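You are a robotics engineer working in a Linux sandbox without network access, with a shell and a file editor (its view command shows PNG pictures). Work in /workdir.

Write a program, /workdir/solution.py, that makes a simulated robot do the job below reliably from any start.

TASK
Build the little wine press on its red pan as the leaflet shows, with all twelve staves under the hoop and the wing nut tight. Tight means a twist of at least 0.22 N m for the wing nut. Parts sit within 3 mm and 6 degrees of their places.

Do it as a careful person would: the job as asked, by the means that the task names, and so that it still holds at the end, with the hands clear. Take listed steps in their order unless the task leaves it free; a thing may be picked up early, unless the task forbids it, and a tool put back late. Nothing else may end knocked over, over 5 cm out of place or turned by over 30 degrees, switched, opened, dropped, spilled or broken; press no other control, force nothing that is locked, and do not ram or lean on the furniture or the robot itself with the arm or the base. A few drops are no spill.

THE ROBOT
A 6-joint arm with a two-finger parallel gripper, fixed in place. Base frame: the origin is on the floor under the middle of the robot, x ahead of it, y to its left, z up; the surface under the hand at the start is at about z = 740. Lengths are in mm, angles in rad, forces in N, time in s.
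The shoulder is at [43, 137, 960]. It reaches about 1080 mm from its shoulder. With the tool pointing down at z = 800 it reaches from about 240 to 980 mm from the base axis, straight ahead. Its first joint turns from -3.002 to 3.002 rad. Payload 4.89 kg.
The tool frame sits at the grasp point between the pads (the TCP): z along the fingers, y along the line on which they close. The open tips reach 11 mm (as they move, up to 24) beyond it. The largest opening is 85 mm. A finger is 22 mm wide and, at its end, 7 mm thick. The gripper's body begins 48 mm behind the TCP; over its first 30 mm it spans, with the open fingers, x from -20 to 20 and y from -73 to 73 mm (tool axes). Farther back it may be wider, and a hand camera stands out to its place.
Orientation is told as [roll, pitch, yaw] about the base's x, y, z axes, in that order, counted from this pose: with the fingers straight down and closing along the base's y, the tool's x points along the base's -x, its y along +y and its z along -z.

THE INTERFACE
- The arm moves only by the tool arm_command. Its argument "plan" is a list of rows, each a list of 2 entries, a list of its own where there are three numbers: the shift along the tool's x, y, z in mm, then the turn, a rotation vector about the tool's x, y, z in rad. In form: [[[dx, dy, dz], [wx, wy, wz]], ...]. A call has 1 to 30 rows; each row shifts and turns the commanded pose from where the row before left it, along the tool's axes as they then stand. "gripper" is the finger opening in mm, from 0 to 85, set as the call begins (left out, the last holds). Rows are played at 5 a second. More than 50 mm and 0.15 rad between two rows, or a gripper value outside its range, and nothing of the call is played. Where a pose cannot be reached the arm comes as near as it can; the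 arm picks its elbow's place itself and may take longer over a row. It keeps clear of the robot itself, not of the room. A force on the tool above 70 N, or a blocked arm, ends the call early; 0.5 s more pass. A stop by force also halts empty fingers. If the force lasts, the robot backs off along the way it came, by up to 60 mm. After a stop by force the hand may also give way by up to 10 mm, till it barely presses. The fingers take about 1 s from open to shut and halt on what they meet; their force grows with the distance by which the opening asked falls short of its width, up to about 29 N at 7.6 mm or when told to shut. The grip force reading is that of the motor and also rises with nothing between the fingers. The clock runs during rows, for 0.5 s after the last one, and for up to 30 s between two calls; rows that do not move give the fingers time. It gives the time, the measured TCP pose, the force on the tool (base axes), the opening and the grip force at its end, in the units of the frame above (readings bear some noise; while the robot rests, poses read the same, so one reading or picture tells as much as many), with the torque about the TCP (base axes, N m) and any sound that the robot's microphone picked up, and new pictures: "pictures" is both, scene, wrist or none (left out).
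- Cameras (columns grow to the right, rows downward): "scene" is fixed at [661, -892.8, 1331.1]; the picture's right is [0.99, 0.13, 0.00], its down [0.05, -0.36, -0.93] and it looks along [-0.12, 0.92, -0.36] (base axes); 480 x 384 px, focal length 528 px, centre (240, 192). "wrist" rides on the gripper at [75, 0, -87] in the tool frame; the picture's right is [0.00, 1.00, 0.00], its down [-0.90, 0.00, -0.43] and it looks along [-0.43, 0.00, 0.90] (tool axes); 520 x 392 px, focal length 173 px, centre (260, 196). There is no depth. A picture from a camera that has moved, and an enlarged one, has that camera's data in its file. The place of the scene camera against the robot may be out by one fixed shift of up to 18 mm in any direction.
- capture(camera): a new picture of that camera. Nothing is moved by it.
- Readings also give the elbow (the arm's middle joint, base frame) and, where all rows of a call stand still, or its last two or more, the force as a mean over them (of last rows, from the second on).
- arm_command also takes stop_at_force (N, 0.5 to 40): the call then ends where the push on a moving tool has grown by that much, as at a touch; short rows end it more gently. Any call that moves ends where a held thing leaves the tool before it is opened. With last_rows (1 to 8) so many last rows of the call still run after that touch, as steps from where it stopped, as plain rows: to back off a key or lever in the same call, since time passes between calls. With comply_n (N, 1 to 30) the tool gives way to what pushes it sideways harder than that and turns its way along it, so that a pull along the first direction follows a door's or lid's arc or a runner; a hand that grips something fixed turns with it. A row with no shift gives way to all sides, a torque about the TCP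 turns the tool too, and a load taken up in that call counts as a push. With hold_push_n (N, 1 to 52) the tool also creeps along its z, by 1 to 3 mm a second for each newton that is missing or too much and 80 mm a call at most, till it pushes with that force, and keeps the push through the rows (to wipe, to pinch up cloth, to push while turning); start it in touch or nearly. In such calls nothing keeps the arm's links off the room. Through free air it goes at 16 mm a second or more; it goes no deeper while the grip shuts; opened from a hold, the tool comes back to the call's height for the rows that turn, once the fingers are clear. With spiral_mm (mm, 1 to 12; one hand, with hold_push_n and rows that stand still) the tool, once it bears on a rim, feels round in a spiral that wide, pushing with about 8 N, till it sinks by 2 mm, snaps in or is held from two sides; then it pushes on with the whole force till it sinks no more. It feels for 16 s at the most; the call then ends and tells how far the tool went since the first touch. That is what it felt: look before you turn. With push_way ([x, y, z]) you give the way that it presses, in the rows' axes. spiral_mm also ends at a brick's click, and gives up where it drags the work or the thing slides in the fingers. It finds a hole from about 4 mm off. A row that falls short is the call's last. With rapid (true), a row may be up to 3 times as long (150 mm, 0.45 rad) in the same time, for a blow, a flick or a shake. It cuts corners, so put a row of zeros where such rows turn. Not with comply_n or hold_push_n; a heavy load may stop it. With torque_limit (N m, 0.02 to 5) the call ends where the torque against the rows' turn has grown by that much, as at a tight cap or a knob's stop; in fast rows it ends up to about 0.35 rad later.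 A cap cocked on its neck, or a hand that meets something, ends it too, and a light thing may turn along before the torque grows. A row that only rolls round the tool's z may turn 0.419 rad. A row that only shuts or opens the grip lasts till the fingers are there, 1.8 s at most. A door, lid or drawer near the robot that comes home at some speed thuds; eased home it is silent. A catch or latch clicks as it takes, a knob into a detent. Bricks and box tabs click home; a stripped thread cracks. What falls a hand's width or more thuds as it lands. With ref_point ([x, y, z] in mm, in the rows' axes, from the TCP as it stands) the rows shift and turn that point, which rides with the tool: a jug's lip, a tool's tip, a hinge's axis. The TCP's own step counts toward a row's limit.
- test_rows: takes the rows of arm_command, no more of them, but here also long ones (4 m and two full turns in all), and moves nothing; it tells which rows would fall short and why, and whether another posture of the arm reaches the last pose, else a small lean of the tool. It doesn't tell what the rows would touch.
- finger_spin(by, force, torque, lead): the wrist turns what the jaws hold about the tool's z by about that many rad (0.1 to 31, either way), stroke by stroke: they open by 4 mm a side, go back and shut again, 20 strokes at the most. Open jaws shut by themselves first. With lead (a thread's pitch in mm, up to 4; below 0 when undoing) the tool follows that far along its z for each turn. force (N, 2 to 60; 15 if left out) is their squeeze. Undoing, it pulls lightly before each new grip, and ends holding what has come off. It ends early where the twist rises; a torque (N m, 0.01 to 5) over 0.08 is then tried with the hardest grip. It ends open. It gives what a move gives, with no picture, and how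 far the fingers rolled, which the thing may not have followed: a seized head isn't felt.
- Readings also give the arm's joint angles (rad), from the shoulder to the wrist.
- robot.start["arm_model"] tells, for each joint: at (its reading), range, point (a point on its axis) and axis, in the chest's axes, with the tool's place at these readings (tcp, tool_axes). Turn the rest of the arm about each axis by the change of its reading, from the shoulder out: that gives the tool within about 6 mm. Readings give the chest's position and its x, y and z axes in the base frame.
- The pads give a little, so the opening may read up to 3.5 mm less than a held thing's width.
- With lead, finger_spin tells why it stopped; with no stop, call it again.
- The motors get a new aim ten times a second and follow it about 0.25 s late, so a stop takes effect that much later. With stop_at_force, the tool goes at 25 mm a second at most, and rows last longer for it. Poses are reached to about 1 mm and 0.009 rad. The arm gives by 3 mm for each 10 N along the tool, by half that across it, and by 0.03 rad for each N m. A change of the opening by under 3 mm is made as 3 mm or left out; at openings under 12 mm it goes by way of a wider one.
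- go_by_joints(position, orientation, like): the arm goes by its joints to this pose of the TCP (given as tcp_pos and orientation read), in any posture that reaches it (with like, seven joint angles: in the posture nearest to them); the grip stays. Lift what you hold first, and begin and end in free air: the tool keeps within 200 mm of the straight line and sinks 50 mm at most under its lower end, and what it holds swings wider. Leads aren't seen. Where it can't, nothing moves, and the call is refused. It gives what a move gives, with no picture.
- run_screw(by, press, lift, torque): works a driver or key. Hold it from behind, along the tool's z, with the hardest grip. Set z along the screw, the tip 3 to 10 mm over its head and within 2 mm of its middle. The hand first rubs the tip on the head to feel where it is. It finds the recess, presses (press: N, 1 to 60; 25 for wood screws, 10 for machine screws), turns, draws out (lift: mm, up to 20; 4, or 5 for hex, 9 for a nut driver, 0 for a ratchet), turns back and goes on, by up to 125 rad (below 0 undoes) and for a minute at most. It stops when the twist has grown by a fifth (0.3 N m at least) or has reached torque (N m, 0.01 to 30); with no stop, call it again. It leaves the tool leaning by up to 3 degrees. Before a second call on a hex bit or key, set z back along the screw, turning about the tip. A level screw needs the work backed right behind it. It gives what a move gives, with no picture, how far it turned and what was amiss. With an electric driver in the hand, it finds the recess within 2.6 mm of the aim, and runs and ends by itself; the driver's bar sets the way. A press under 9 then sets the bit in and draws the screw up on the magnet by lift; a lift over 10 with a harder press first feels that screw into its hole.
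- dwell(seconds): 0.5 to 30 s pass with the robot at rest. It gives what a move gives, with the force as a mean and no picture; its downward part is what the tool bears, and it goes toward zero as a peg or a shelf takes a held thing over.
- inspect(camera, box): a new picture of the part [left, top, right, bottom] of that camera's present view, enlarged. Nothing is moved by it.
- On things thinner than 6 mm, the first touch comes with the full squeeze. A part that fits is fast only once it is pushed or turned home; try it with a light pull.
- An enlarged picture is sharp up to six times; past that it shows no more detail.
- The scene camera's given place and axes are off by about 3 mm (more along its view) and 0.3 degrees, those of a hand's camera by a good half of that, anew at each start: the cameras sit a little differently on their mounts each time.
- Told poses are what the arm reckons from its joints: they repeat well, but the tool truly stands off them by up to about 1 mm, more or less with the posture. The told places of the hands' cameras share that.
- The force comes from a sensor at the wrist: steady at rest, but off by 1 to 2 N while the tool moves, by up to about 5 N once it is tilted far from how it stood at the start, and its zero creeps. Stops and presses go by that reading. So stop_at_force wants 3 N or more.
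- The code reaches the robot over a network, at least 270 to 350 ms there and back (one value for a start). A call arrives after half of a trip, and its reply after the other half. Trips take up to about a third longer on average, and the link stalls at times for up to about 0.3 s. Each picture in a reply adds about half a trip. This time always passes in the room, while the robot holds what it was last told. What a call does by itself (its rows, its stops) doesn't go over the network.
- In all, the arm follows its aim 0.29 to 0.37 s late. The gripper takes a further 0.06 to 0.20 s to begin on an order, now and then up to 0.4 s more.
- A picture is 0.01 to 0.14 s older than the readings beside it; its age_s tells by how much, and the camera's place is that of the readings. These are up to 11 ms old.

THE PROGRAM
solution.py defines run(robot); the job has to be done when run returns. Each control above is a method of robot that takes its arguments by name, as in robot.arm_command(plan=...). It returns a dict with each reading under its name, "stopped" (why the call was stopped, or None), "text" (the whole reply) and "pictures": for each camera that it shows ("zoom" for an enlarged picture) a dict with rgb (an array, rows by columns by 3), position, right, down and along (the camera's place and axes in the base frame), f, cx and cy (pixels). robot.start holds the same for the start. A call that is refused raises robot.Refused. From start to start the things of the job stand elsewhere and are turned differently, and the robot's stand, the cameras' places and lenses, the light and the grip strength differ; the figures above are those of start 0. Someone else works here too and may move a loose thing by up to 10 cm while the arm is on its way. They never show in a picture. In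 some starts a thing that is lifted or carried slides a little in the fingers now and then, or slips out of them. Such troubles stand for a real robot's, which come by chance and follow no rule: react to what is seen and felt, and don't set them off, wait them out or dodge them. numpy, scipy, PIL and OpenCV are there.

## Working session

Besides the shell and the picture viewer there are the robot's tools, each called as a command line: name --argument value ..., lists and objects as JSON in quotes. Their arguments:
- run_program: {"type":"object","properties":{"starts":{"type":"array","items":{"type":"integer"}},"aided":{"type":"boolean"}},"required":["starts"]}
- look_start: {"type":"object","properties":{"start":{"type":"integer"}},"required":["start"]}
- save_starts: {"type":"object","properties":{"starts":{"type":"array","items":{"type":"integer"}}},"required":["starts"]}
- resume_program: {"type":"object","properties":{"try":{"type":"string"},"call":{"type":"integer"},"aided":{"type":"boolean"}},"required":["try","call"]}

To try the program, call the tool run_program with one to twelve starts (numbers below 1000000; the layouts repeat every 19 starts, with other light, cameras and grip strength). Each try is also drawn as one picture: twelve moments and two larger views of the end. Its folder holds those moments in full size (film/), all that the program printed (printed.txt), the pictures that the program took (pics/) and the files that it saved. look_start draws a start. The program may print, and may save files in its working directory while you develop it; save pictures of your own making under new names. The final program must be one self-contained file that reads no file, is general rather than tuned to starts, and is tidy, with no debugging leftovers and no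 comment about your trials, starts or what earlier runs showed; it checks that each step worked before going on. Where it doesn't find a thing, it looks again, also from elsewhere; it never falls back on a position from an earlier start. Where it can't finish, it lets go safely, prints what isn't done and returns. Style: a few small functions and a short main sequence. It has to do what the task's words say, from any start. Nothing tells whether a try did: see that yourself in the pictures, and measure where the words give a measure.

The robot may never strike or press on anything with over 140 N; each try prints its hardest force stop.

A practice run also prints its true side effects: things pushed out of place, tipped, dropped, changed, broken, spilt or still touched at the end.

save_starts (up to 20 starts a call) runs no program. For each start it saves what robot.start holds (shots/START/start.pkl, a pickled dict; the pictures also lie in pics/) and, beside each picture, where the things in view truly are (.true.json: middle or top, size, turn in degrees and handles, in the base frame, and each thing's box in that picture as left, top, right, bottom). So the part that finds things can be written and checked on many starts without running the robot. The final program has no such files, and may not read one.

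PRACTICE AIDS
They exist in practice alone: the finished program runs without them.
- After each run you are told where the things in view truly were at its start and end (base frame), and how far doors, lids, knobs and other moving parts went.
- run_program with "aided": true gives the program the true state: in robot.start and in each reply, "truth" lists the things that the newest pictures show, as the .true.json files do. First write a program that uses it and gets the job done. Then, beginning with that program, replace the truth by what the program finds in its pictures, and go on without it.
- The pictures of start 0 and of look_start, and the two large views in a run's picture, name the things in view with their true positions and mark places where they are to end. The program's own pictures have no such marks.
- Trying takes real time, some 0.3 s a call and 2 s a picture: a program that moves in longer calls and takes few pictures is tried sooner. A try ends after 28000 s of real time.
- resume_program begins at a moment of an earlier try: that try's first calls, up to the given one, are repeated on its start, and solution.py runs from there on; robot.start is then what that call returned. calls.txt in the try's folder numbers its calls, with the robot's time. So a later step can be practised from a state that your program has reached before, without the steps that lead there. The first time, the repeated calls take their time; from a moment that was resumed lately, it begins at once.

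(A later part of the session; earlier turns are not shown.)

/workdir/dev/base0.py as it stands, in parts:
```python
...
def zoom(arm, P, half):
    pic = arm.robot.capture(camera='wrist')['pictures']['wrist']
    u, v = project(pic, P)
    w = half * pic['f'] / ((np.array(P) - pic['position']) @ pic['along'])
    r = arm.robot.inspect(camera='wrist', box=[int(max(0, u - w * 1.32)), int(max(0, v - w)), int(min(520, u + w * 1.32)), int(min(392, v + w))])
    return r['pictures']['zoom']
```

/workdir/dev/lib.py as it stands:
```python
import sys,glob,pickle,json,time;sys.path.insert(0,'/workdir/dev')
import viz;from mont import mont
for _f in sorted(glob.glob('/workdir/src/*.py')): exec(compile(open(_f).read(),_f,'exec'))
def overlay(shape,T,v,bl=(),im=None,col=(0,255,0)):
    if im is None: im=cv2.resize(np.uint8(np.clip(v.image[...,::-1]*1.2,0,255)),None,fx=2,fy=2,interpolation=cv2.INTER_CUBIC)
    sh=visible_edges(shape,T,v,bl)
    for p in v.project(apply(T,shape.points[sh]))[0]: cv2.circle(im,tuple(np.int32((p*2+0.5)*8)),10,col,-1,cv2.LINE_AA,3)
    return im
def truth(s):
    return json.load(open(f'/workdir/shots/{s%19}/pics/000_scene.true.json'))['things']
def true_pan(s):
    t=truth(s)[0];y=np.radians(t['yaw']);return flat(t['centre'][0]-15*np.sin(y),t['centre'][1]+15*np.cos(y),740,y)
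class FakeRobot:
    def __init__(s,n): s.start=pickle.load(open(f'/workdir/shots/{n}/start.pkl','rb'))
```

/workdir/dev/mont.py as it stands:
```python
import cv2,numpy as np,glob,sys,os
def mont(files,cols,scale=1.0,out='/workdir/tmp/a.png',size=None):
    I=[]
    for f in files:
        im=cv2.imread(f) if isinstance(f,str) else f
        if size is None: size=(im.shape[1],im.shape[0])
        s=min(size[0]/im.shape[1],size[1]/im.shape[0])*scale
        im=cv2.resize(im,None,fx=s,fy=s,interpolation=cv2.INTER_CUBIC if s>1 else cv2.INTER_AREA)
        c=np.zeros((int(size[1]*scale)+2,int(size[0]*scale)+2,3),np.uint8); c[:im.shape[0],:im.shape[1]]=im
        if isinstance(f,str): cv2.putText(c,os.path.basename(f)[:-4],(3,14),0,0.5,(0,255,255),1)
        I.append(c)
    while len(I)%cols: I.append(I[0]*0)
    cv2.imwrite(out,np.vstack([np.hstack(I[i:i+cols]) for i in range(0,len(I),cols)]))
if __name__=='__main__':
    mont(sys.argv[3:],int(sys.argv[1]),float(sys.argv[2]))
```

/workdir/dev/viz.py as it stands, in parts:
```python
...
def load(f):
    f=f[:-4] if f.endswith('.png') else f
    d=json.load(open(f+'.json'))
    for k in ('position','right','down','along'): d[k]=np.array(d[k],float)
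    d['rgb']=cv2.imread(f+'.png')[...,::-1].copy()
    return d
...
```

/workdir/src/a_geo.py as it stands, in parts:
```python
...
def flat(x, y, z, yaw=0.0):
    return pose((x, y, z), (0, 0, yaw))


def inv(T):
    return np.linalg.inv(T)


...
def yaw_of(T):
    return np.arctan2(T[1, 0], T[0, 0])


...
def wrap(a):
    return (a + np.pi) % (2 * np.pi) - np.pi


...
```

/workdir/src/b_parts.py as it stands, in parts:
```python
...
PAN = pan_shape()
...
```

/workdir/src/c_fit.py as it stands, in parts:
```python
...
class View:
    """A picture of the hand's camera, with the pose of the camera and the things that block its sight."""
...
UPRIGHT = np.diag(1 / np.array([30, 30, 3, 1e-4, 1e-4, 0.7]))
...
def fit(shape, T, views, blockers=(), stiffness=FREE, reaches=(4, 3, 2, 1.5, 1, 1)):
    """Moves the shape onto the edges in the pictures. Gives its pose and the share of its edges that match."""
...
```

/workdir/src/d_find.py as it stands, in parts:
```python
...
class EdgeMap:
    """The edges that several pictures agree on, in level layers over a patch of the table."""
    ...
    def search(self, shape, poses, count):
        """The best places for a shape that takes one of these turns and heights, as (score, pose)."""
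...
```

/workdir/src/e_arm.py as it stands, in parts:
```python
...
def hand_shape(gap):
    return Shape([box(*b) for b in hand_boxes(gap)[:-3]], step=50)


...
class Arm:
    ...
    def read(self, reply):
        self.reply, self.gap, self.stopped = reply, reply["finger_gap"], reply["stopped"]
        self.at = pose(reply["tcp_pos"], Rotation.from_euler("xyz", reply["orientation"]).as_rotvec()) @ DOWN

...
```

run_program --starts '[19,21,22,23,24,25,26,27,28,29]'

```text
start 19: the program ran to its end; ended at 83 s after 45 calls; force stops 0; side effects: none; picture: runs/012_start19/film.png
truly, at the start (base frame, mm): press pan middle [513.0, 454.0, 810.0], turned 129.0 degrees; oak stave middle [276.0, 797.0, 792.0], turned -49.0 degrees; oak stave middle [319.0, 748.0, 792.0], turned -49.0 degrees; oak stave middle [362.0, 699.0, 792.0], turned -49.0 degrees; oak stave middle [404.0, 650.0, 792.0], turned -49.0 degrees; oak stave middle [227.0, 754.0, 792.0], turned -49.0 degrees; oak stave middle [270.0, 705.0, 792.0], turned -49.0 degrees; oak stave middle [313.0, 656.0, 792.0], turned -49.0 degrees; oak stave middle [356.0, 607.0, 792.0], turned -49.0 degrees; oak stave middle [178.0, 711.0, 792.0], turned -49.0 degrees; oak stave middle [221.0, 662.0, 792.0], turned -49.0 degrees; oak stave middle [264.0, 613.0, 792.0], turned -49.0 degrees; oak stave middle [307.0, 564.0, 792.0], turned -49.0 degrees; half-moon board middle [545.0, 165.0, 766.0], turned -41.0 degrees; pale block middle [202.0, 599.0, 759.0], turned -171.0 degrees; half-moon board middle [679.0, 32.0, 766.0], turned 125.0 degrees
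truly, at the end (base frame, mm): press pan middle [513.0, 454.0, 810.0], turned 129.0 degrees; oak stave middle [276.0, 797.0, 792.0], turned -49.0 degrees; oak stave middle [319.0, 748.0, 792.0], turned -49.0 degrees; oak stave middle [362.0, 699.0, 792.0], turned -49.0 degrees; oak stave middle [404.0, 650.0, 792.0], turned -49.0 degrees; oak stave middle [227.0, 754.0, 792.0], turned -49.0 degrees; oak stave middle [270.0, 705.0, 792.0], turned -49.0 degrees; oak stave middle [313.0, 656.0, 792.0], turned -49.0 degrees; oak stave middle [356.0, 607.0, 792.0], turned -49.0 degrees; oak stave middle [178.0, 711.0, 792.0], turned -49.0 degrees; oak stave middle [221.0, 662.0, 792.0], turned -49.0 degrees; oak stave middle [264.0, 613.0, 792.0], turned -49.0 degrees; oak stave middle [307.0, 564.0, 792.0], turned -49.0 degrees; half-moon board middle [545.0, 165.0, 766.0], turned -41.0 degrees; pale block middle [202.0, 599.0, 759.0], turned -171.0 degrees; half-moon board middle [679.0, 32.0, 766.0], turned 125.0 degrees
pan? [498. 444. 740.] 0.36
pan? [498. 444. 741.] 0.37
pan? [498. 444. 740.] 0.38
pan? [500. 446. 738.] 0.67
pan [500.91 445.31 739.23] 0.71 [0.16 0.51 0.59] [-0.03  0.46 -1.83] [ 0.0013 -0.0011 -0.0012]

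start 21: the program ran to its end; ended at 76 s after 40 calls; force stops 0; side effects: none; picture: runs/012_start21/film.png
truly, at the start (base frame, mm): press pan middle [627.0, -148.0, 810.0], turned 96.0 degrees; oak stave middle [746.0, 268.0, 792.0], turned -92.0 degrees; oak stave middle [744.0, 204.0, 792.0], turned -92.0 degrees; oak stave middle [742.0, 139.0, 792.0], turned -92.0 degrees; oak stave middle [740.0, 74.0, 792.0], turned -92.0 degrees; oak stave middle [681.0, 270.0, 792.0], turned -92.0 degrees; oak stave middle [679.0, 205.0, 792.0], turned -92.0 degrees; oak stave middle [677.0, 141.0, 792.0], turned -92.0 degrees; oak stave middle [675.0, 76.0, 792.0], turned -92.0 degrees; oak stave middle [616.0, 272.0, 792.0], turned -92.0 degrees; oak stave middle [614.0, 207.0, 792.0], turned -92.0 degrees; oak stave middle [612.0, 142.0, 792.0], turned -92.0 degrees; oak stave middle [610.0, 77.0, 792.0], turned -92.0 degrees; half-moon board middle [469.0, -375.0, 766.0], turned 152.0 degrees; pale block middle [558.0, 143.0, 759.0], turned -6.0 degrees; half-moon board middle [458.0, -526.0, 765.0], turned -109.0 degrees
truly, at the end (base frame, mm): press pan middle [627.0, -148.0, 810.0], turned 96.0 degrees; oak stave middle [746.0, 268.0, 792.0], turned -92.0 degrees; oak stave middle [744.0, 204.0, 792.0], turned -92.0 degrees; oak stave middle [742.0, 139.0, 792.0], turned -92.0 degrees; oak stave middle [740.0, 74.0, 792.0], turned -92.0 degrees; oak stave middle [681.0, 270.0, 792.0], turned -92.0 degrees; oak stave middle [679.0, 205.0, 792.0], turned -92.0 degrees; oak stave middle [677.0, 141.0, 792.0], turned -92.0 degrees; oak stave middle [675.0, 76.0, 792.0], turned -92.0 degrees; oak stave middle [616.0, 272.0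, 792.0], turned -92.0 degrees; oak stave middle [614.0, 207.0, 792.0], turned -92.0 degrees; oak stave middle [612.0, 142.0, 792.0], turned -92.0 degrees; oak stave middle [610.0, 77.0, 792.0], turned -92.0 degrees; half-moon board middle [469.0, -375.0, 766.0], turned 152.0 degrees; pale block middle [558.0, 143.0, 759.0], turned -6.0 degrees; half-moon board middle [458.0, -526.0, 765.0], turned -109.0 degrees
pan? [ 611. -148.  740.] 0.84
pan [ 612.02 -149.02  737.48] 0.77 [0.16 0.51 0.58] [-1.47  0.22  1.31] [0.0013 0.0016 0.0006]

start 22: the program ran to its end; ended at 83 s after 47 calls; force stops 0; side effects: none; picture: runs/012_start22/film.png
truly, at the start (base frame, mm): press pan middle [524.0, 483.0, 810.0], turned -133.0 degrees; oak stave middle [336.0, 866.0, 792.0], turned -45.0 degrees; oak stave middle [382.0, 820.0, 792.0], turned -45.0 degrees; oak stave middle [428.0, 774.0, 792.0], turned -45.0 degrees; oak stave middle [474.0, 728.0, 792.0], turned -45.0 degrees; oak stave middle [290.0, 820.0, 792.0], turned -45.0 degrees; oak stave middle [336.0, 774.0, 792.0], turned -45.0 degrees; oak stave middle [382.0, 728.0, 792.0], turned -45.0 degrees; oak stave middle [428.0, 682.0, 792.0], turned -45.0 degrees; oak stave middle [244.0, 774.0, 792.0], turned -45.0 degrees; oak stave middle [290.0, 728.0, 792.0], turned -45.0 degrees; oak stave middle [336.0, 682.0, 792.0], turned -45.0 degrees; oak stave middle [382.0, 636.0, 792.0], turned -45.0 degrees; half-moon board middle [592.0, 235.0, 766.0], turned 45.0 degrees; pale block middle [364.0, 904.0, 755.0], turned 24.0 degrees; half-moon board middle [703.0, 125.0, 766.0], turned -34.0 degrees
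truly, at the end (base frame, mm): press pan middle [524.0, 483.0, 810.0], turned -133.0 degrees; oak stave middle [336.0, 866.0, 792.0], turned -45.0 degrees; oak stave middle [382.0, 820.0, 792.0], turned -45.0 degrees; oak stave middle [428.0, 774.0, 792.0], turned -45.0 degrees; oak stave middle [474.0, 728.0, 792.0], turned -45.0 degrees; oak stave middle [290.0, 820.0, 792.0], turned -45.0 degrees; oak stave middle [336.0, 774.0, 792.0], turned -45.0 degrees; oak stave middle [382.0, 728.0, 792.0], turned -45.0 degrees; oak stave middle [428.0, 682.0, 792.0], turned -45.0 degrees; oak stave middle [244.0, 774.0, 792.0], turned -45.0 degrees; oak stave middle [290.0, 728.0, 792.0], turned -45.0 degrees; oak stave middle [336.0, 682.0, 792.0], turned -45.0 degrees; oak stave middle [382.0, 636.0, 792.0], turned -45.0 degrees; pale block middle [364.0, 904.0, 755.0], turned 24.0 degrees; half-moon board middle [703.0, 125.0, 766.0], turned -34.0 degrees; pale block middle [208.0, 819.0, 749.0], turned 134.0 degrees
pan? [534. 467. 740.] 0.31
pan? [533. 467. 740.] 0.3
pan? [535. 468. 739.] 0.35
pan? [534. 473. 738.] 0.5
pan? [530. 473. 740.] 0.38
pan? [535. 473. 738.] 0.8
pan [534.68 472.88 738.5 ] 0.79 [0.12 0.51 0.55] [-0.25  0.43 -2.89] [-0.0004  0.0009  0.0002]

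start 23: the program crashed; ended at 44 s after 23 calls; force stops 0; side effects: none; picture: runs/012_start23/film.png
truly, at the start (base frame, mm): press pan middle [279.0, -452.0, 810.0], turned 122.0 degrees; oak stave middle [640.0, -238.0, 792.0], turned -132.0 degrees; oak stave middle [597.0, -286.0, 792.0], turned -132.0 degrees; oak stave middle [553.0, -334.0, 792.0], turned -132.0 degrees; oak stave middle [510.0, -382.0, 792.0], turned -132.0 degrees; oak stave middle [592.0, -194.0, 792.0], turned -132.0 degrees; oak stave middle [548.0, -242.0, 792.0], turned -132.0 degrees; oak stave middle [505.0, -291.0, 792.0], turned -132.0 degrees; oak stave middle [461.0, -339.0, 792.0], turned -132.0 degrees; oak stave middle [544.0, -151.0, 792.0], turned -132.0 degrees; oak stave middle [500.0, -199.0, 792.0], turned -132.0 degrees; oak stave middle [457.0, -247.0, 792.0], turned -132.0 degrees; oak stave middle [413.0, -295.0, 792.0], turned -132.0 degrees; half-moon board middle [20.0, -543.0, 766.0], turned 149.0 degrees; pale block middle [609.0, -124.0, 755.0], turned 133.0 degrees; half-moon board middle [-105.0, -683.0, 766.0], turned -151.0 degrees
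truly, at the end (base frame, mm): press pan middle [279.0, -452.0, 810.0], turned 122.0 degrees; oak stave middle [640.0, -238.0, 792.0], turned -132.0 degrees; oak stave middle [597.0, -286.0, 792.0], turned -132.0 degrees; oak stave middle [553.0, -334.0, 792.0], turned -132.0 degrees; oak stave middle [510.0, -382.0, 792.0], turned -132.0 degrees; oak stave middle [592.0, -194.0, 792.0], turned -132.0 degrees; oak stave middle [548.0, -242.0, 792.0], turned -132.0 degrees; oak stave middle [505.0, -291.0, 792.0], turned -132.0 degrees; oak stave middle [461.0, -339.0, 792.0], turned -132.0 degrees; oak stave middle [544.0, -151.0, 792.0], turned -132.0 degrees; oak stave middle [500.0, -199.0, 792.0], turned -132.0 degrees; oak stave middle [457.0, -247.0, 792.0], turned -132.0 degrees; oak stave middle [413.0, -295.0, 792.0], turned -132.0 degrees; half-moon board middle [20.0, -543.0, 766.0], turned 149.0 degrees; pale block middle [609.0, -124.0, 755.0], turned 133.0 degrees; half-moon board middle [-105.0, -683.0, 766.0], turned -151.0 degrees
pan? [ 266. -461.  738.] 0.44
pan? [ 266. -461.  739.] 0.38
pan? [ 266. -461.  738.] 0.48
pan? [ 267. -461.  736.] 0.72
pan [ 266.13 -460.2   737.82] 0.52 [0.15 0.46 0.51] [ 0.19 -1.19 -3.38] [-0.0049  0.0002  0.002 ]
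Traceback (most recent call last):
  File "solution.py", line 681, in run
    arm.follow(arm.reach.between(arm.aim, around(arm, (780,560)[k%2], az+0.2*(k-5))))
    ~~~~~~~~~~^^^^^^^^^^^^^^^^^^^^^^^^^^^^^^^^^^^^^^^^^^^^^^^^^^^^^^^^^^^^^^^^^^^^^^^
  File "solution.py", line 574, in follow
    self.send(fine[k:k + 30], **options)
    ~~~~~~~~~^^^^^^^^^^^^^^^^^^^^^^^^^^^
  File "solution.py", line 560, in send
    self.read(self.robot.arm_command(plan=[[s[:3, 3].tolist(), turn_of(s).tolist()] for s in steps], **options))
              ~~~~~~~~~~~~~~~~~~~~~~^^^^^^^^^^^^^^^^^^^^^^^^^^^^^^^^^^^^^^^^^^^^^^^^^^^^^^^^^^^^^^^^^^^^^^^^^^^
Refused: row 1 steps farther than a row can; nothing moved

start 24: the program crashed; ended at 36 s after 26 calls; force stops 0; side effects: none; picture: runs/012_start24/film.png
truly, at the start (base frame, mm): press pan middle [541.0, 371.0, 810.0], turned -67.0 degrees; oak stave middle [363.0, 745.0, 792.0], turned -46.0 degrees; oak stave middle [408.0, 698.0, 792.0], turned -46.0 degrees; oak stave middle [453.0, 652.0, 792.0], turned -46.0 degrees; oak stave middle [498.0, 605.0, 792.0], turned -46.0 degrees; oak stave middle [316.0, 700.0, 792.0], turned -46.0 degrees; oak stave middle [361.0, 653.0, 792.0], turned -46.0 degrees; oak stave middle [407.0, 606.0, 792.0], turned -46.0 degrees; oak stave middle [452.0, 560.0, 792.0], turned -46.0 degrees; oak stave middle [270.0, 655.0, 792.0], turned -46.0 degrees; oak stave middle [315.0, 608.0, 792.0], turned -46.0 degrees; oak stave middle [360.0, 561.0, 792.0], turned -46.0 degrees; oak stave middle [405.0, 515.0, 792.0], turned -46.0 degrees; half-moon board middle [651.0, 144.0, 766.0], turned -45.0 degrees; pale block middle [148.0, 583.0, 759.0], turned 8.0 degrees; half-moon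 board middle [755.0, -37.0, 764.0], turned 97.0 degrees
truly, at the end (base frame, mm): press pan middle [541.0, 371.0, 810.0], turned -67.0 degrees; oak stave middle [363.0, 745.0, 792.0], turned -46.0 degrees; oak stave middle [408.0, 698.0, 792.0], turned -46.0 degrees; oak stave middle [453.0, 652.0, 792.0], turned -46.0 degrees; oak stave middle [498.0, 605.0, 792.0], turned -46.0 degrees; oak stave middle [316.0, 700.0, 792.0], turned -46.0 degrees; oak stave middle [361.0, 653.0, 792.0], turned -46.0 degrees; oak stave middle [407.0, 606.0, 792.0], turned -46.0 degrees; oak stave middle [452.0, 560.0, 792.0], turned -46.0 degrees; oak stave middle [270.0, 655.0, 792.0], turned -46.0 degrees; oak stave middle [315.0, 608.0, 792.0], turned -46.0 degrees; oak stave middle [360.0, 561.0, 792.0], turned -46.0 degrees; oak stave middle [405.0, 515.0, 792.0], turned -46.0 degrees; half-moon board middle [651.0, 144.0, 766.0], turned -45.0 degrees; pale block middle [148.0, 583.0, 759.0], turned 8.0 degrees; half-moon board middle [755.0, -37.0, 764.0], turned 97.0 degrees
pan? [549. 378. 739.] 0.37
pan? [748. 302. 739.] 0.16
pan? [548. 379. 739.] 0.38
pan? [553. 378. 734.] 0.23
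pan? [551. 377. 737.] 0.52
pan? [ 23. 493. 740.] 0.11
pan? [554. 373. 739.] 0.38
pan? [554. 373. 738.] 0.37
pan? [553. 373. 738.] 0.39
pan? [551. 376. 739.] 0.5
pan? [549. 375. 740.] 0.43
pan? [551. 376. 739.] 0.49
pan? [ 724. -269.  740.] 0.1
pan? [524. -69. 741.] 0.13
pan? [783. 259. 738.] 0.13
Traceback (most recent call last):
  File "solution.py", line 676, in run
    pan = find_pan(arm)
  File "solution.py", line 655, in find_pan
    arm.follow(arm.reach.between(arm.aim, around(arm, 600, first + offset)))
    ~~~~~~~~~~^^^^^^^^^^^^^^^^^^^^^^^^^^^^^^^^^^^^^^^^^^^^^^^^^^^^^^^^^^^^^^
  File "solution.py", line 574, in follow
    self.send(fine[k:k + 30], **options)
    ~~~~~~~~~^^^^^^^^^^^^^^^^^^^^^^^^^^^
  File "solution.py", line 560, in send
    self.read(self.robot.arm_command(plan=[[s[:3, 3].tolist(), turn_of(s).tolist()] for s in steps], **options))
              ~~~~~~~~~~~~~~~~~~~~~~^^^^^^^^^^^^^^^^^^^^^^^^^^^^^^^^^^^^^^^^^^^^^^^^^^^^^^^^^^^^^^^^^^^^^^^^^^^
Refused: row 1 steps farther than a row can; nothing moved

start 25: the program ran to its end; ended at 75 s after 40 calls; force stops 0; side effects: none; picture: runs/012_start25/film.png
truly, at the start (base frame, mm): press pan middle [625.0, -182.0, 810.0], turned -97.0 degrees; oak stave middle [753.0, 217.0, 792.0], turned -93.0 degrees; oak stave middle [750.0, 152.0, 792.0], turned -93.0 degrees; oak stave middle [747.0, 87.0, 792.0], turned -93.0 degrees; oak stave middle [744.0, 22.0, 792.0], turned -93.0 degrees; oak stave middle [689.0, 220.0, 792.0], turned -93.0 degrees; oak stave middle [685.0, 155.0, 792.0], turned -93.0 degrees; oak stave middle [682.0, 90.0, 792.0], turned -93.0 degrees; oak stave middle [679.0, 25.0, 792.0], turned -93.0 degrees; oak stave middle [624.0, 223.0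, 792.0], turned -93.0 degrees; oak stave middle [621.0, 158.0, 792.0], turned -93.0 degrees; oak stave middle [617.0, 93.0, 792.0], turned -93.0 degrees; oak stave middle [614.0, 28.0, 792.0], turned -93.0 degrees; half-moon board middle [520.0, -425.0, 766.0], turned -92.0 degrees; pale block middle [604.0, 282.0, 749.0], turned -72.0 degrees; half-moon board middle [472.0, -595.0, 766.0], turned -111.0 degrees
truly, at the end (base frame, mm): press pan middle [625.0, -182.0, 810.0], turned -97.0 degrees; oak stave middle [753.0, 217.0, 792.0], turned -93.0 degrees; oak stave middle [750.0, 152.0, 792.0], turned -93.0 degrees; oak stave middle [747.0, 87.0, 792.0], turned -93.0 degrees; oak stave middle [744.0, 22.0, 792.0], turned -93.0 degrees; oak stave middle [689.0, 220.0, 792.0], turned -93.0 degrees; oak stave middle [685.0, 155.0, 792.0], turned -93.0 degrees; oak stave middle [682.0, 90.0, 792.0], turned -93.0 degrees; oak stave middle [679.0, 25.0, 792.0], turned -93.0 degrees; oak stave middle [624.0, 223.0, 792.0], turned -93.0 degrees; oak stave middle [621.0, 158.0, 792.0], turned -93.0 degrees; oak stave middle [617.0, 93.0, 792.0], turned -93.0 degrees; oak stave middle [614.0, 28.0, 792.0], turned -93.0 degrees; half-moon board middle [520.0, -425.0, 766.0], turned -92.0 degrees; pale block middle [604.0, 282.0, 749.0], turned -72.0 degrees; half-moon board middle [472.0, -595.0, 766.0], turned -111.0 degrees
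pan? [ 639. -183.  739.] 0.76
pan [ 639.64 -184.51  738.77] 0.77 [0.15 0.5  0.59] [-0.83  0.64  0.25] [ 0.0006 -0.0007 -0.0004]

start 26: the program ran to its end; ended at 76 s after 40 calls; force stops 0; side effects: none; picture: runs/012_start26/film.png
truly, at the start (base frame, mm): press pan middle [516.0, 462.0, 810.0], turned 126.0 degrees; oak stave middle [320.0, 859.0, 792.0], turned -44.0 degrees; oak stave middle [367.0, 814.0, 792.0], turned -44.0 degrees; oak stave middle [414.0, 769.0, 792.0], turned -44.0 degrees; oak stave middle [460.0, 723.0, 792.0], turned -44.0 degrees; oak stave middle [275.0, 813.0, 792.0], turned -44.0 degrees; oak stave middle [322.0, 767.0, 792.0], turned -44.0 degrees; oak stave middle [368.0, 722.0, 792.0], turned -44.0 degrees; oak stave middle [415.0, 677.0, 792.0], turned -44.0 degrees; oak stave middle [230.0, 766.0, 792.0], turned -44.0 degrees; oak stave middle [277.0, 721.0, 792.0], turned -44.0 degrees; oak stave middle [323.0, 675.0, 792.0], turned -44.0 degrees; oak stave middle [370.0, 630.0, 792.0], turned -44.0 degrees; half-moon board middle [666.0, 176.0, 766.0], turned -32.0 degrees; pale block middle [220.0, 708.0, 759.0], turned -114.0 degrees; half-moon board middle [722.0, 80.0, 766.0], turned 62.0 degrees
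truly, at the end (base frame, mm): press pan middle [516.0, 462.0, 810.0], turned 126.0 degrees; oak stave middle [320.0, 859.0, 792.0], turned -44.0 degrees; oak stave middle [367.0, 814.0, 792.0], turned -44.0 degrees; oak stave middle [414.0, 769.0, 792.0], turned -44.0 degrees; oak stave middle [460.0, 723.0, 792.0], turned -44.0 degrees; oak stave middle [275.0, 813.0, 792.0], turned -44.0 degrees; oak stave middle [322.0, 767.0, 792.0], turned -44.0 degrees; oak stave middle [368.0, 722.0, 792.0], turned -44.0 degrees; oak stave middle [415.0, 677.0, 792.0], turned -44.0 degrees; oak stave middle [230.0, 766.0, 792.0], turned -44.0 degrees; oak stave middle [277.0, 721.0, 792.0], turned -44.0 degrees; oak stave middle [323.0, 675.0, 792.0], turned -44.0 degrees; oak stave middle [370.0, 630.0, 792.0], turned -44.0 degrees; half-moon board middle [666.0, 176.0, 766.0], turned -32.0 degrees; pale block middle [220.0, 708.0, 759.0], turned -114.0 degrees; half-moon board middle [722.0, 80.0, 766.0], turned 62.0 degrees
pan? [503. 453. 740.] 0.8
pan [504.1  452.99 738.68] 0.78 [0.13 0.52 0.61] [-0.06  1.77  0.58] [ 0.0017 -0.0001 -0.0008]

start 27: the program ran to its end; ended at 82 s after 45 calls; force stops 0; side effects: none; picture: runs/012_start27/film.png
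truly, at the start (base frame, mm): press pan middle [487.0, 458.0, 810.0], turned 88.0 degrees; oak stave middle [294.0, 832.0, 792.0], turned -44.0 degrees; oak stave middle [340.0, 786.0, 792.0], turned -44.0 degrees; oak stave middle [387.0, 741.0, 792.0], turned -44.0 degrees; oak stave middle [433.0, 695.0, 792.0], turned -44.0 degrees; oak stave middle [248.0, 785.0, 792.0], turned -44.0 degrees; oak stave middle [295.0, 740.0, 792.0], turned -44.0 degrees; oak stave middle [341.0, 694.0, 792.0], turned -44.0 degrees; oak stave middle [388.0, 649.0, 792.0], turned -44.0 degrees; oak stave middle [203.0, 739.0, 792.0], turned -44.0 degrees; oak stave middle [249.0, 693.0, 792.0], turned -44.0 degrees; oak stave middle [296.0, 648.0, 792.0], turned -44.0 degrees; oak stave middle [342.0, 602.0, 792.0], turned -44.0 degrees; half-moon board middle [571.0, 172.0, 766.0], turned -19.0 degrees; pale block middle [120.0, 656.0, 759.0], turned -62.0 degrees; half-moon board middle [667.0, 98.0, 766.0], turned -76.0 degrees
truly, at the end (base frame, mm): press pan middle [487.0, 458.0, 810.0], turned 88.0 degrees; oak stave middle [294.0, 832.0, 792.0], turned -44.0 degrees; oak stave middle [340.0, 786.0, 792.0], turned -44.0 degrees; oak stave middle [387.0, 741.0, 792.0], turned -44.0 degrees; oak stave middle [433.0, 695.0, 792.0], turned -44.0 degrees; oak stave middle [248.0, 785.0, 792.0], turned -44.0 degrees; oak stave middle [295.0, 740.0, 792.0], turned -44.0 degrees; oak stave middle [341.0, 694.0, 792.0], turned -44.0 degrees; oak stave middle [388.0, 649.0, 792.0], turned -44.0 degrees; oak stave middle [203.0, 739.0, 792.0], turned -44.0 degrees; oak stave middle [249.0, 693.0, 792.0], turned -44.0 degrees; oak stave middle [296.0, 648.0, 792.0], turned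 -44.0 degrees; oak stave middle [342.0, 602.0, 792.0], turned -44.0 degrees; half-moon board middle [571.0, 172.0, 766.0], turned -19.0 degrees; pale block middle [120.0, 656.0, 759.0], turned -62.0 degrees; half-moon board middle [667.0, 98.0, 766.0], turned -76.0 degrees
pan? [470. 453. 739.] 0.32
pan? [469. 454. 740.] 0.38
pan? [469. 454. 740.] 0.39
pan? [472. 456. 739.] 0.77
pan [472.39 457.56 738.92] 0.8 [0.15 0.5  0.64] [-0.31  1.42 -1.88] [0.0015 0.0006 0.0014]

start 28: the program crashed; ended at 84 s after 44 calls; force stops 0; side effects: none; picture: runs/012_start28/film.png
truly, at the start (base frame, mm): press pan middle [595.0, -16.0, 810.0], turned -76.0 degrees; oak stave middle [728.0, 390.0, 792.0], turned -86.0 degrees; oak stave middle [733.0, 326.0, 792.0], turned -86.0 degrees; oak stave middle [738.0, 261.0, 792.0], turned -86.0 degrees; oak stave middle [743.0, 196.0, 792.0], turned -86.0 degrees; oak stave middle [663.0, 385.0, 792.0], turned -86.0 degrees; oak stave middle [668.0, 321.0, 792.0], turned -86.0 degrees; oak stave middle [673.0, 256.0, 792.0], turned -86.0 degrees; oak stave middle [678.0, 191.0, 792.0], turned -86.0 degrees; oak stave middle [598.0, 381.0, 792.0], turned -86.0 degrees; oak stave middle [603.0, 316.0, 792.0], turned -86.0 degrees; oak stave middle [608.0, 251.0, 792.0], turned -86.0 degrees; oak stave middle [613.0, 186.0, 792.0], turned -86.0 degrees; half-moon board middle [465.0, -296.0, 766.0], turned 11.0 degrees; pale block middle [500.0, 438.0, 749.0], turned -98.0 degrees; half-moon board middle [491.0, -454.0, 766.0], turned 153.0 degrees
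truly, at the end (base frame, mm): press pan middle [595.0, -16.0, 810.0], turned -76.0 degrees; oak stave middle [728.0, 390.0, 792.0], turned -86.0 degrees; oak stave middle [733.0, 326.0, 792.0], turned -86.0 degrees; oak stave middle [738.0, 261.0, 792.0], turned -86.0 degrees; oak stave middle [743.0, 196.0, 792.0], turned -86.0 degrees; oak stave middle [663.0, 385.0, 792.0], turned -86.0 degrees; oak stave middle [668.0, 321.0, 792.0], turned -86.0 degrees; oak stave middle [673.0, 256.0, 792.0], turned -86.0 degrees; oak stave middle [678.0, 191.0, 792.0], turned -86.0 degrees; oak stave middle [598.0, 381.0, 792.0], turned -86.0 degrees; oak stave middle [603.0, 316.0, 792.0], turned -86.0 degrees; oak stave middle [608.0, 251.0, 792.0], turned -86.0 degrees; oak stave middle [613.0, 186.0, 792.0], turned -86.0 degrees; half-moon board middle [465.0, -296.0, 766.0], turned 11.0 degrees; pale block middle [500.0, 438.0, 749.0], turned -98.0 degrees; half-moon board middle [491.0, -454.0, 766.0], turned 153.0 degrees
pan? [ 662. -281.  737.] 0.16
pan? [ 660. -281.  738.] 0.18
pan? [ 663. -281.  737.] 0.17
pan? [611. -16. 739.] 0.35
pan? [610. -16. 738.] 0.37
pan? [610. -16. 738.] 0.36
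pan? [ 225. -717.  740.] 0.14
pan? [ 176. -721.  740.] 0.13
pan? [ 225. -717.  741.] 0.14
pan? [614. -12. 742.] 0.71
pan [612.97 -12.65 741.91] 0.4 [0.21 0.41 0.53] [ 0.68  1.74 -1.34] [ 0.0056 -0.0003  0.002 ]
pan? [  56. -515.  738.] 0.12
pan? [  69. -527.  740.] 0.12
pan? [  73. -518.  740.] 0.12
pan? [283. 412. 741.] 0.13
pan? [285. 412. 740.] 0.13
pan? [286. 412. 741.] 0.13
Traceback (most recent call last):
  File "solution.py", line 676, in run
    pan = find_pan(arm)
  File "solution.py", line 655, in find_pan
    arm.follow(arm.reach.between(arm.aim, around(arm, 600, first + offset)))
    ~~~~~~~~~~^^^^^^^^^^^^^^^^^^^^^^^^^^^^^^^^^^^^^^^^^^^^^^^^^^^^^^^^^^^^^^
  File "solution.py", line 574, in follow
    self.send(fine[k:k + 30], **options)
    ~~~~~~~~~^^^^^^^^^^^^^^^^^^^^^^^^^^^
  File "solution.py", line 560, in send
    self.read(self.robot.arm_command(plan=[[s[:3, 3].tolist(), turn_of(s).tolist()] for s in steps], **options))
              ~~~~~~~~~~~~~~~~~~~~~~^^^^^^^^^^^^^^^^^^^^^^^^^^^^^^^^^^^^^^^^^^^^^^^^^^^^^^^^^^^^^^^^^^^^^^^^^^^
Refused: row 1 steps farther than a row can; nothing moved

start 29: the program crashed; ended at 83 s after 38 calls; force stops 0; side effects: none; picture: runs/012_start29/film.png
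truly, at the start (base frame, mm): press pan middle [698.0, -170.0, 810.0], turned -33.0 degrees; oak stave middle [850.0, 224.0, 792.0], turned -90.0 degrees; oak stave middle [850.0, 159.0, 792.0], turned -90.0 degrees; oak stave middle [850.0, 94.0, 792.0], turned -90.0 degrees; oak stave middle [850.0, 29.0, 792.0], turned -90.0 degrees; oak stave middle [785.0, 224.0, 792.0], turned -90.0 degrees; oak stave middle [785.0, 159.0, 792.0], turned -90.0 degrees; oak stave middle [785.0, 94.0, 792.0], turned -90.0 degrees; oak stave middle [785.0, 29.0, 792.0], turned -90.0 degrees; oak stave middle [720.0, 224.0, 792.0], turned -90.0 degrees; oak stave middle [720.0, 159.0, 792.0], turned -90.0 degrees; oak stave middle [720.0, 94.0, 792.0], turned -90.0 degrees; oak stave middle [720.0, 29.0, 792.0], turned -90.0 degrees; half-moon board middle [631.0, -423.0, 766.0], turned 16.0 degrees; pale block middle [594.0, 131.0, 759.0], turned -44.0 degrees; half-moon board middle [612.0, -538.0, 766.0], turned -90.0 degrees
truly, at the end (base frame, mm): press pan middle [698.0, -170.0, 810.0], turned -33.0 degrees; oak stave middle [850.0, 224.0, 792.0], turned -90.0 degrees; oak stave middle [850.0, 159.0, 792.0], turned -90.0 degrees; oak stave middle [850.0, 94.0, 792.0], turned -90.0 degrees; oak stave middle [850.0, 29.0, 792.0], turned -90.0 degrees; oak stave middle [785.0, 224.0, 792.0], turned -90.0 degrees; oak stave middle [785.0, 159.0, 792.0], turned -90.0 degrees; oak stave middle [785.0, 94.0, 792.0], turned -90.0 degrees; oak stave middle [785.0, 29.0, 792.0], turned -90.0 degrees; oak stave middle [720.0, 224.0, 792.0], turned -90.0 degrees; oak stave middle [720.0, 159.0, 792.0], turned -90.0 degrees; oak stave middle [720.0, 94.0, 792.0], turned -90.0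 degrees; oak stave middle [720.0, 29.0, 792.0], turned -90.0 degrees; half-moon board middle [631.0, -423.0, 766.0], turned 16.0 degrees; pale block middle [594.0, 131.0, 759.0], turned -44.0 degrees; half-moon board middle [612.0, -538.0, 766.0], turned -90.0 degrees
pan? [ 704. -159.  738.] 0.72
pan [ 703.95 -158.81  738.61] 0.49 [0.16 0.41 0.54] [ 0.33  0.48 -1.06] [-0.0022  0.0002  0.0001]
pan? [286. 446. 740.] 0.1
pan? [285. 448. 740.] 0.09
pan? [285. 454. 741.] 0.09
pan? [ 704. -159.  740.] 0.86
pan [ 704.12 -158.67  739.05] 0.48 [0.17 0.38 0.53] [ 0.16  1.34 -0.88] [0.001  0.0008 0.002 ]
Traceback (most recent call last):
  File "solution.py", line 676, in run
    pan = find_pan(arm)
  File "solution.py", line 655, in find_pan
    arm.follow(arm.reach.between(arm.aim, around(arm, 600, first + offset)))
    ~~~~~~~~~~^^^^^^^^^^^^^^^^^^^^^^^^^^^^^^^^^^^^^^^^^^^^^^^^^^^^^^^^^^^^^^
  File "solution.py", line 574, in follow
    self.send(fine[k:k + 30], **options)
    ~~~~~~~~~^^^^^^^^^^^^^^^^^^^^^^^^^^^
  File "solution.py", line 560, in send
    self.read(self.robot.arm_command(plan=[[s[:3, 3].tolist(), turn_of(s).tolist()] for s in steps], **options))
              ~~~~~~~~~~~~~~~~~~~~~~^^^^^^^^^^^^^^^^^^^^^^^^^^^^^^^^^^^^^^^^^^^^^^^^^^^^^^^^^^^^^^^^^^^^^^^^^^^
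Refused: row 1 steps farther than a row can; nothing moved
```

```bash
cd /workdir; tail -8 runs/012_start23/calls.txt | cut -c1-400; echo; tail -5 runs/012_start24/calls.txt | cut -c1-400; ls runs/012_start23/pics | grep png | tr '\n' ' '; python3 dev/mont.py 4 0.6 $(ls runs/012_start23/pics/*zoom.png | sed -n '2p;6,12p') $(ls runs/012_start29/pics/*zoom.png | sed -n '2,5p')  $(ls runs/012_start24/pics/*zoom.png | sed -n '2p;6p;10p;14p')
```

```text
15 26.9 s arm_command
16 27.2 s inspect
17 31.9 s arm_command
18 32.2 s inspect
19 35.7 s arm_command
20 36.0 s inspect
21 38.4 s arm_command
22 43.5 s arm_command

21 28.9 s inspect
22 29.8 s inspect
23 30.4 s inspect
24 31.1 s inspect
25 35.9 s arm_command
000_scene.png 000_wrist.png 001_zoom.png 002_zoom.png 003_zoom.png 004_zoom.png 007_zoom.png 008_zoom.png 012_zoom.png 015_zoom.png 017_zoom.png 020_zoom.png 023_zoom.png 025_zoom.png 
```

View /workdir/tmp/a.png

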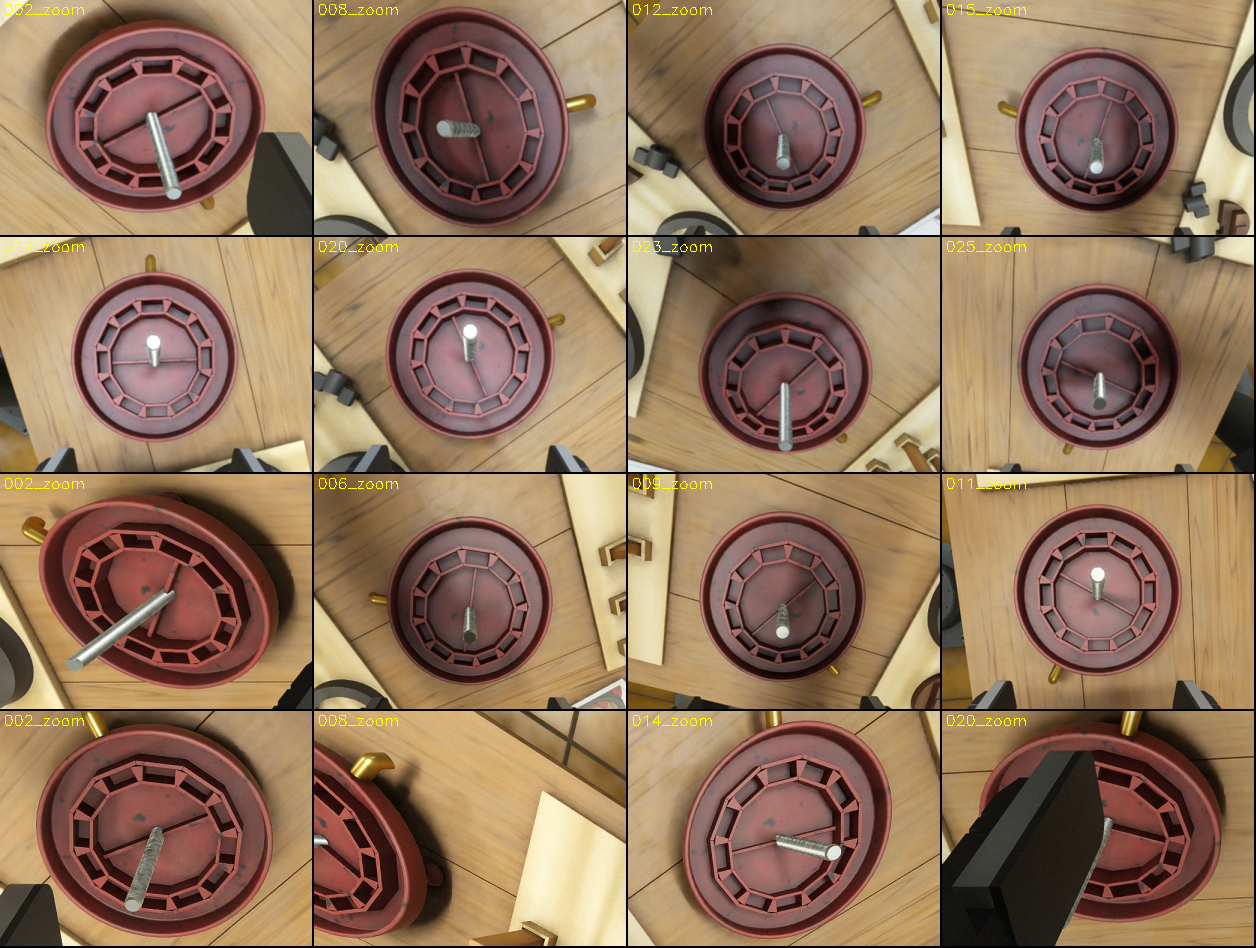

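```bash
cd /workdir; cat >> dev/lib.py <<'E'
_CAM=None
def pic_view(f,mount=np.eye(4),gap=85):
    "view from a saved picture; the hand's pose comes from the start picture's camera seat"
    import os
    p=viz.load(f); v=View(p,np.eye(4))
    R=np.array([[0,1,0],[-0.9032,0,-0.4292],[-0.4292,0,0.9032]]).T
    C=np.eye(4);C[:3,:3]=Rotation.from_matrix(R).as_matrix();C[:3,3]=(75,0,-86.2)
    return View(p,mount,(hand_shape(gap),v.told@inv(C)))
E
cat > tmp/t.py <<'E'
exec(open('/workdir/dev/lib.py').read())
ims=[]
for run,s,idx in (('012_start24',24,[1,13]),('012_start29',29,[2,3]),('012_start23',23,[7,8])):
    fs=sorted(glob.glob(f'runs/{run}/pics/*zoom.png'))
    for i in idx:
        v=pic_view(fs[i]); T0=true_pan(s)
        T,sh=fit(PAN,T0,[v],stiffness=UPRIGHT)
        print(s,i,T0[:3,3].round(1),T[:3,3].round(1),round(np.degrees(wrap(yaw_of(T)-yaw_of(T0))),2),round(sh,2))
        poses=[flat(0,0,740,y) for y in np.radians(range(0,30,5))]
        for sc,C in EdgeMap([v],T[:2,3]-130,T[:2,3]+130,1.5).search(PAN,poses,2):
            C2,sh=fit(PAN,C,[v],stiffness=UPRIGHT)
            print('    ',round(sc,2),C[:3,3].round(1),round(np.degrees(wrap(12*(yaw_of(C)-yaw_of(T)))/12),1),'->',C2[:3,3].round(1),round(np.degrees(wrap(12*(yaw_of(C2)-yaw_of(T)))/12),1),round(sh,2))
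        ims.append(overlay(PAN,T,v))
mont(ims,3,0.45)
E
python3 tmp/t.py
```

```text
24 1 [554.8 376.9 740. ] [554.3 377.7 739.5] 0.32 0.34
     0.39 [547.3 378.2 740. ] 1.7 -> [548.2 378.6 739.1] 1.9 0.37
     0.26 [535.3 387.2 740. ] -8.3 -> [536.2 386.6 738.1] -8.7 0.25
24 13 [554.8 376.9 740. ] [554.  376.7 740.4] -0.35 0.36
     0.26 [550.  377.2 740. ] 2.4 -> [550.3 375.8 739.8] 0.6 0.48
     0.18 [524.5 384.7 740. ] 7.4 -> [525.2 384.8 739.2] 7.3 0.2
29 2 [ 706.2 -157.4  740. ] [ 705.8 -157.6  737.9] -0.17 0.36
     0.36 [ 701.8 -158.6  740. ] -1.8 -> [ 703.1 -158.9  737.6] 0.0 0.84
     0.31 [ 713.8 -155.6  740. ] 8.2 -> [ 713.4 -155.6  740.7] 7.9 0.19
29 3 [ 706.2 -157.4  740. ] [ 706.8 -157.   737.5] -0.18 0.8
     0.35 [ 707.3 -156.5  740. ] -1.8 -> [ 707.1 -156.9  738. ] -0.0 0.74
     0.25 [ 722.3 -149.   740. ] 8.2 -> [ 722.5 -148.9  740.5] 8.5 0.17
23 7 [ 266.3 -459.9  740. ] [ 265.4 -458.5  736.3] 0.29 0.62
     0.36 [ 265.9 -458.   740. ] -2.3 -> [ 265.4 -458.2  736.2] -0.1 0.6
     0.26 [ 285.4 -461.   740. ] 12.7 -> [ 285.2 -461.   739.9] 13.1 0.17
23 8 [ 266.3 -459.9  740. ] [ 265.4 -459.6  737.5] 0.26 0.43
     0.32 [ 264.4 -459.1  740. ] -2.3 -> [ 265.  -459.2  735.1] -0.0 0.68
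     0.24 [ 253.9 -477.1  740. ] 12.7 -> [ 253.8 -477.   740. ] 12.9 0.15
```

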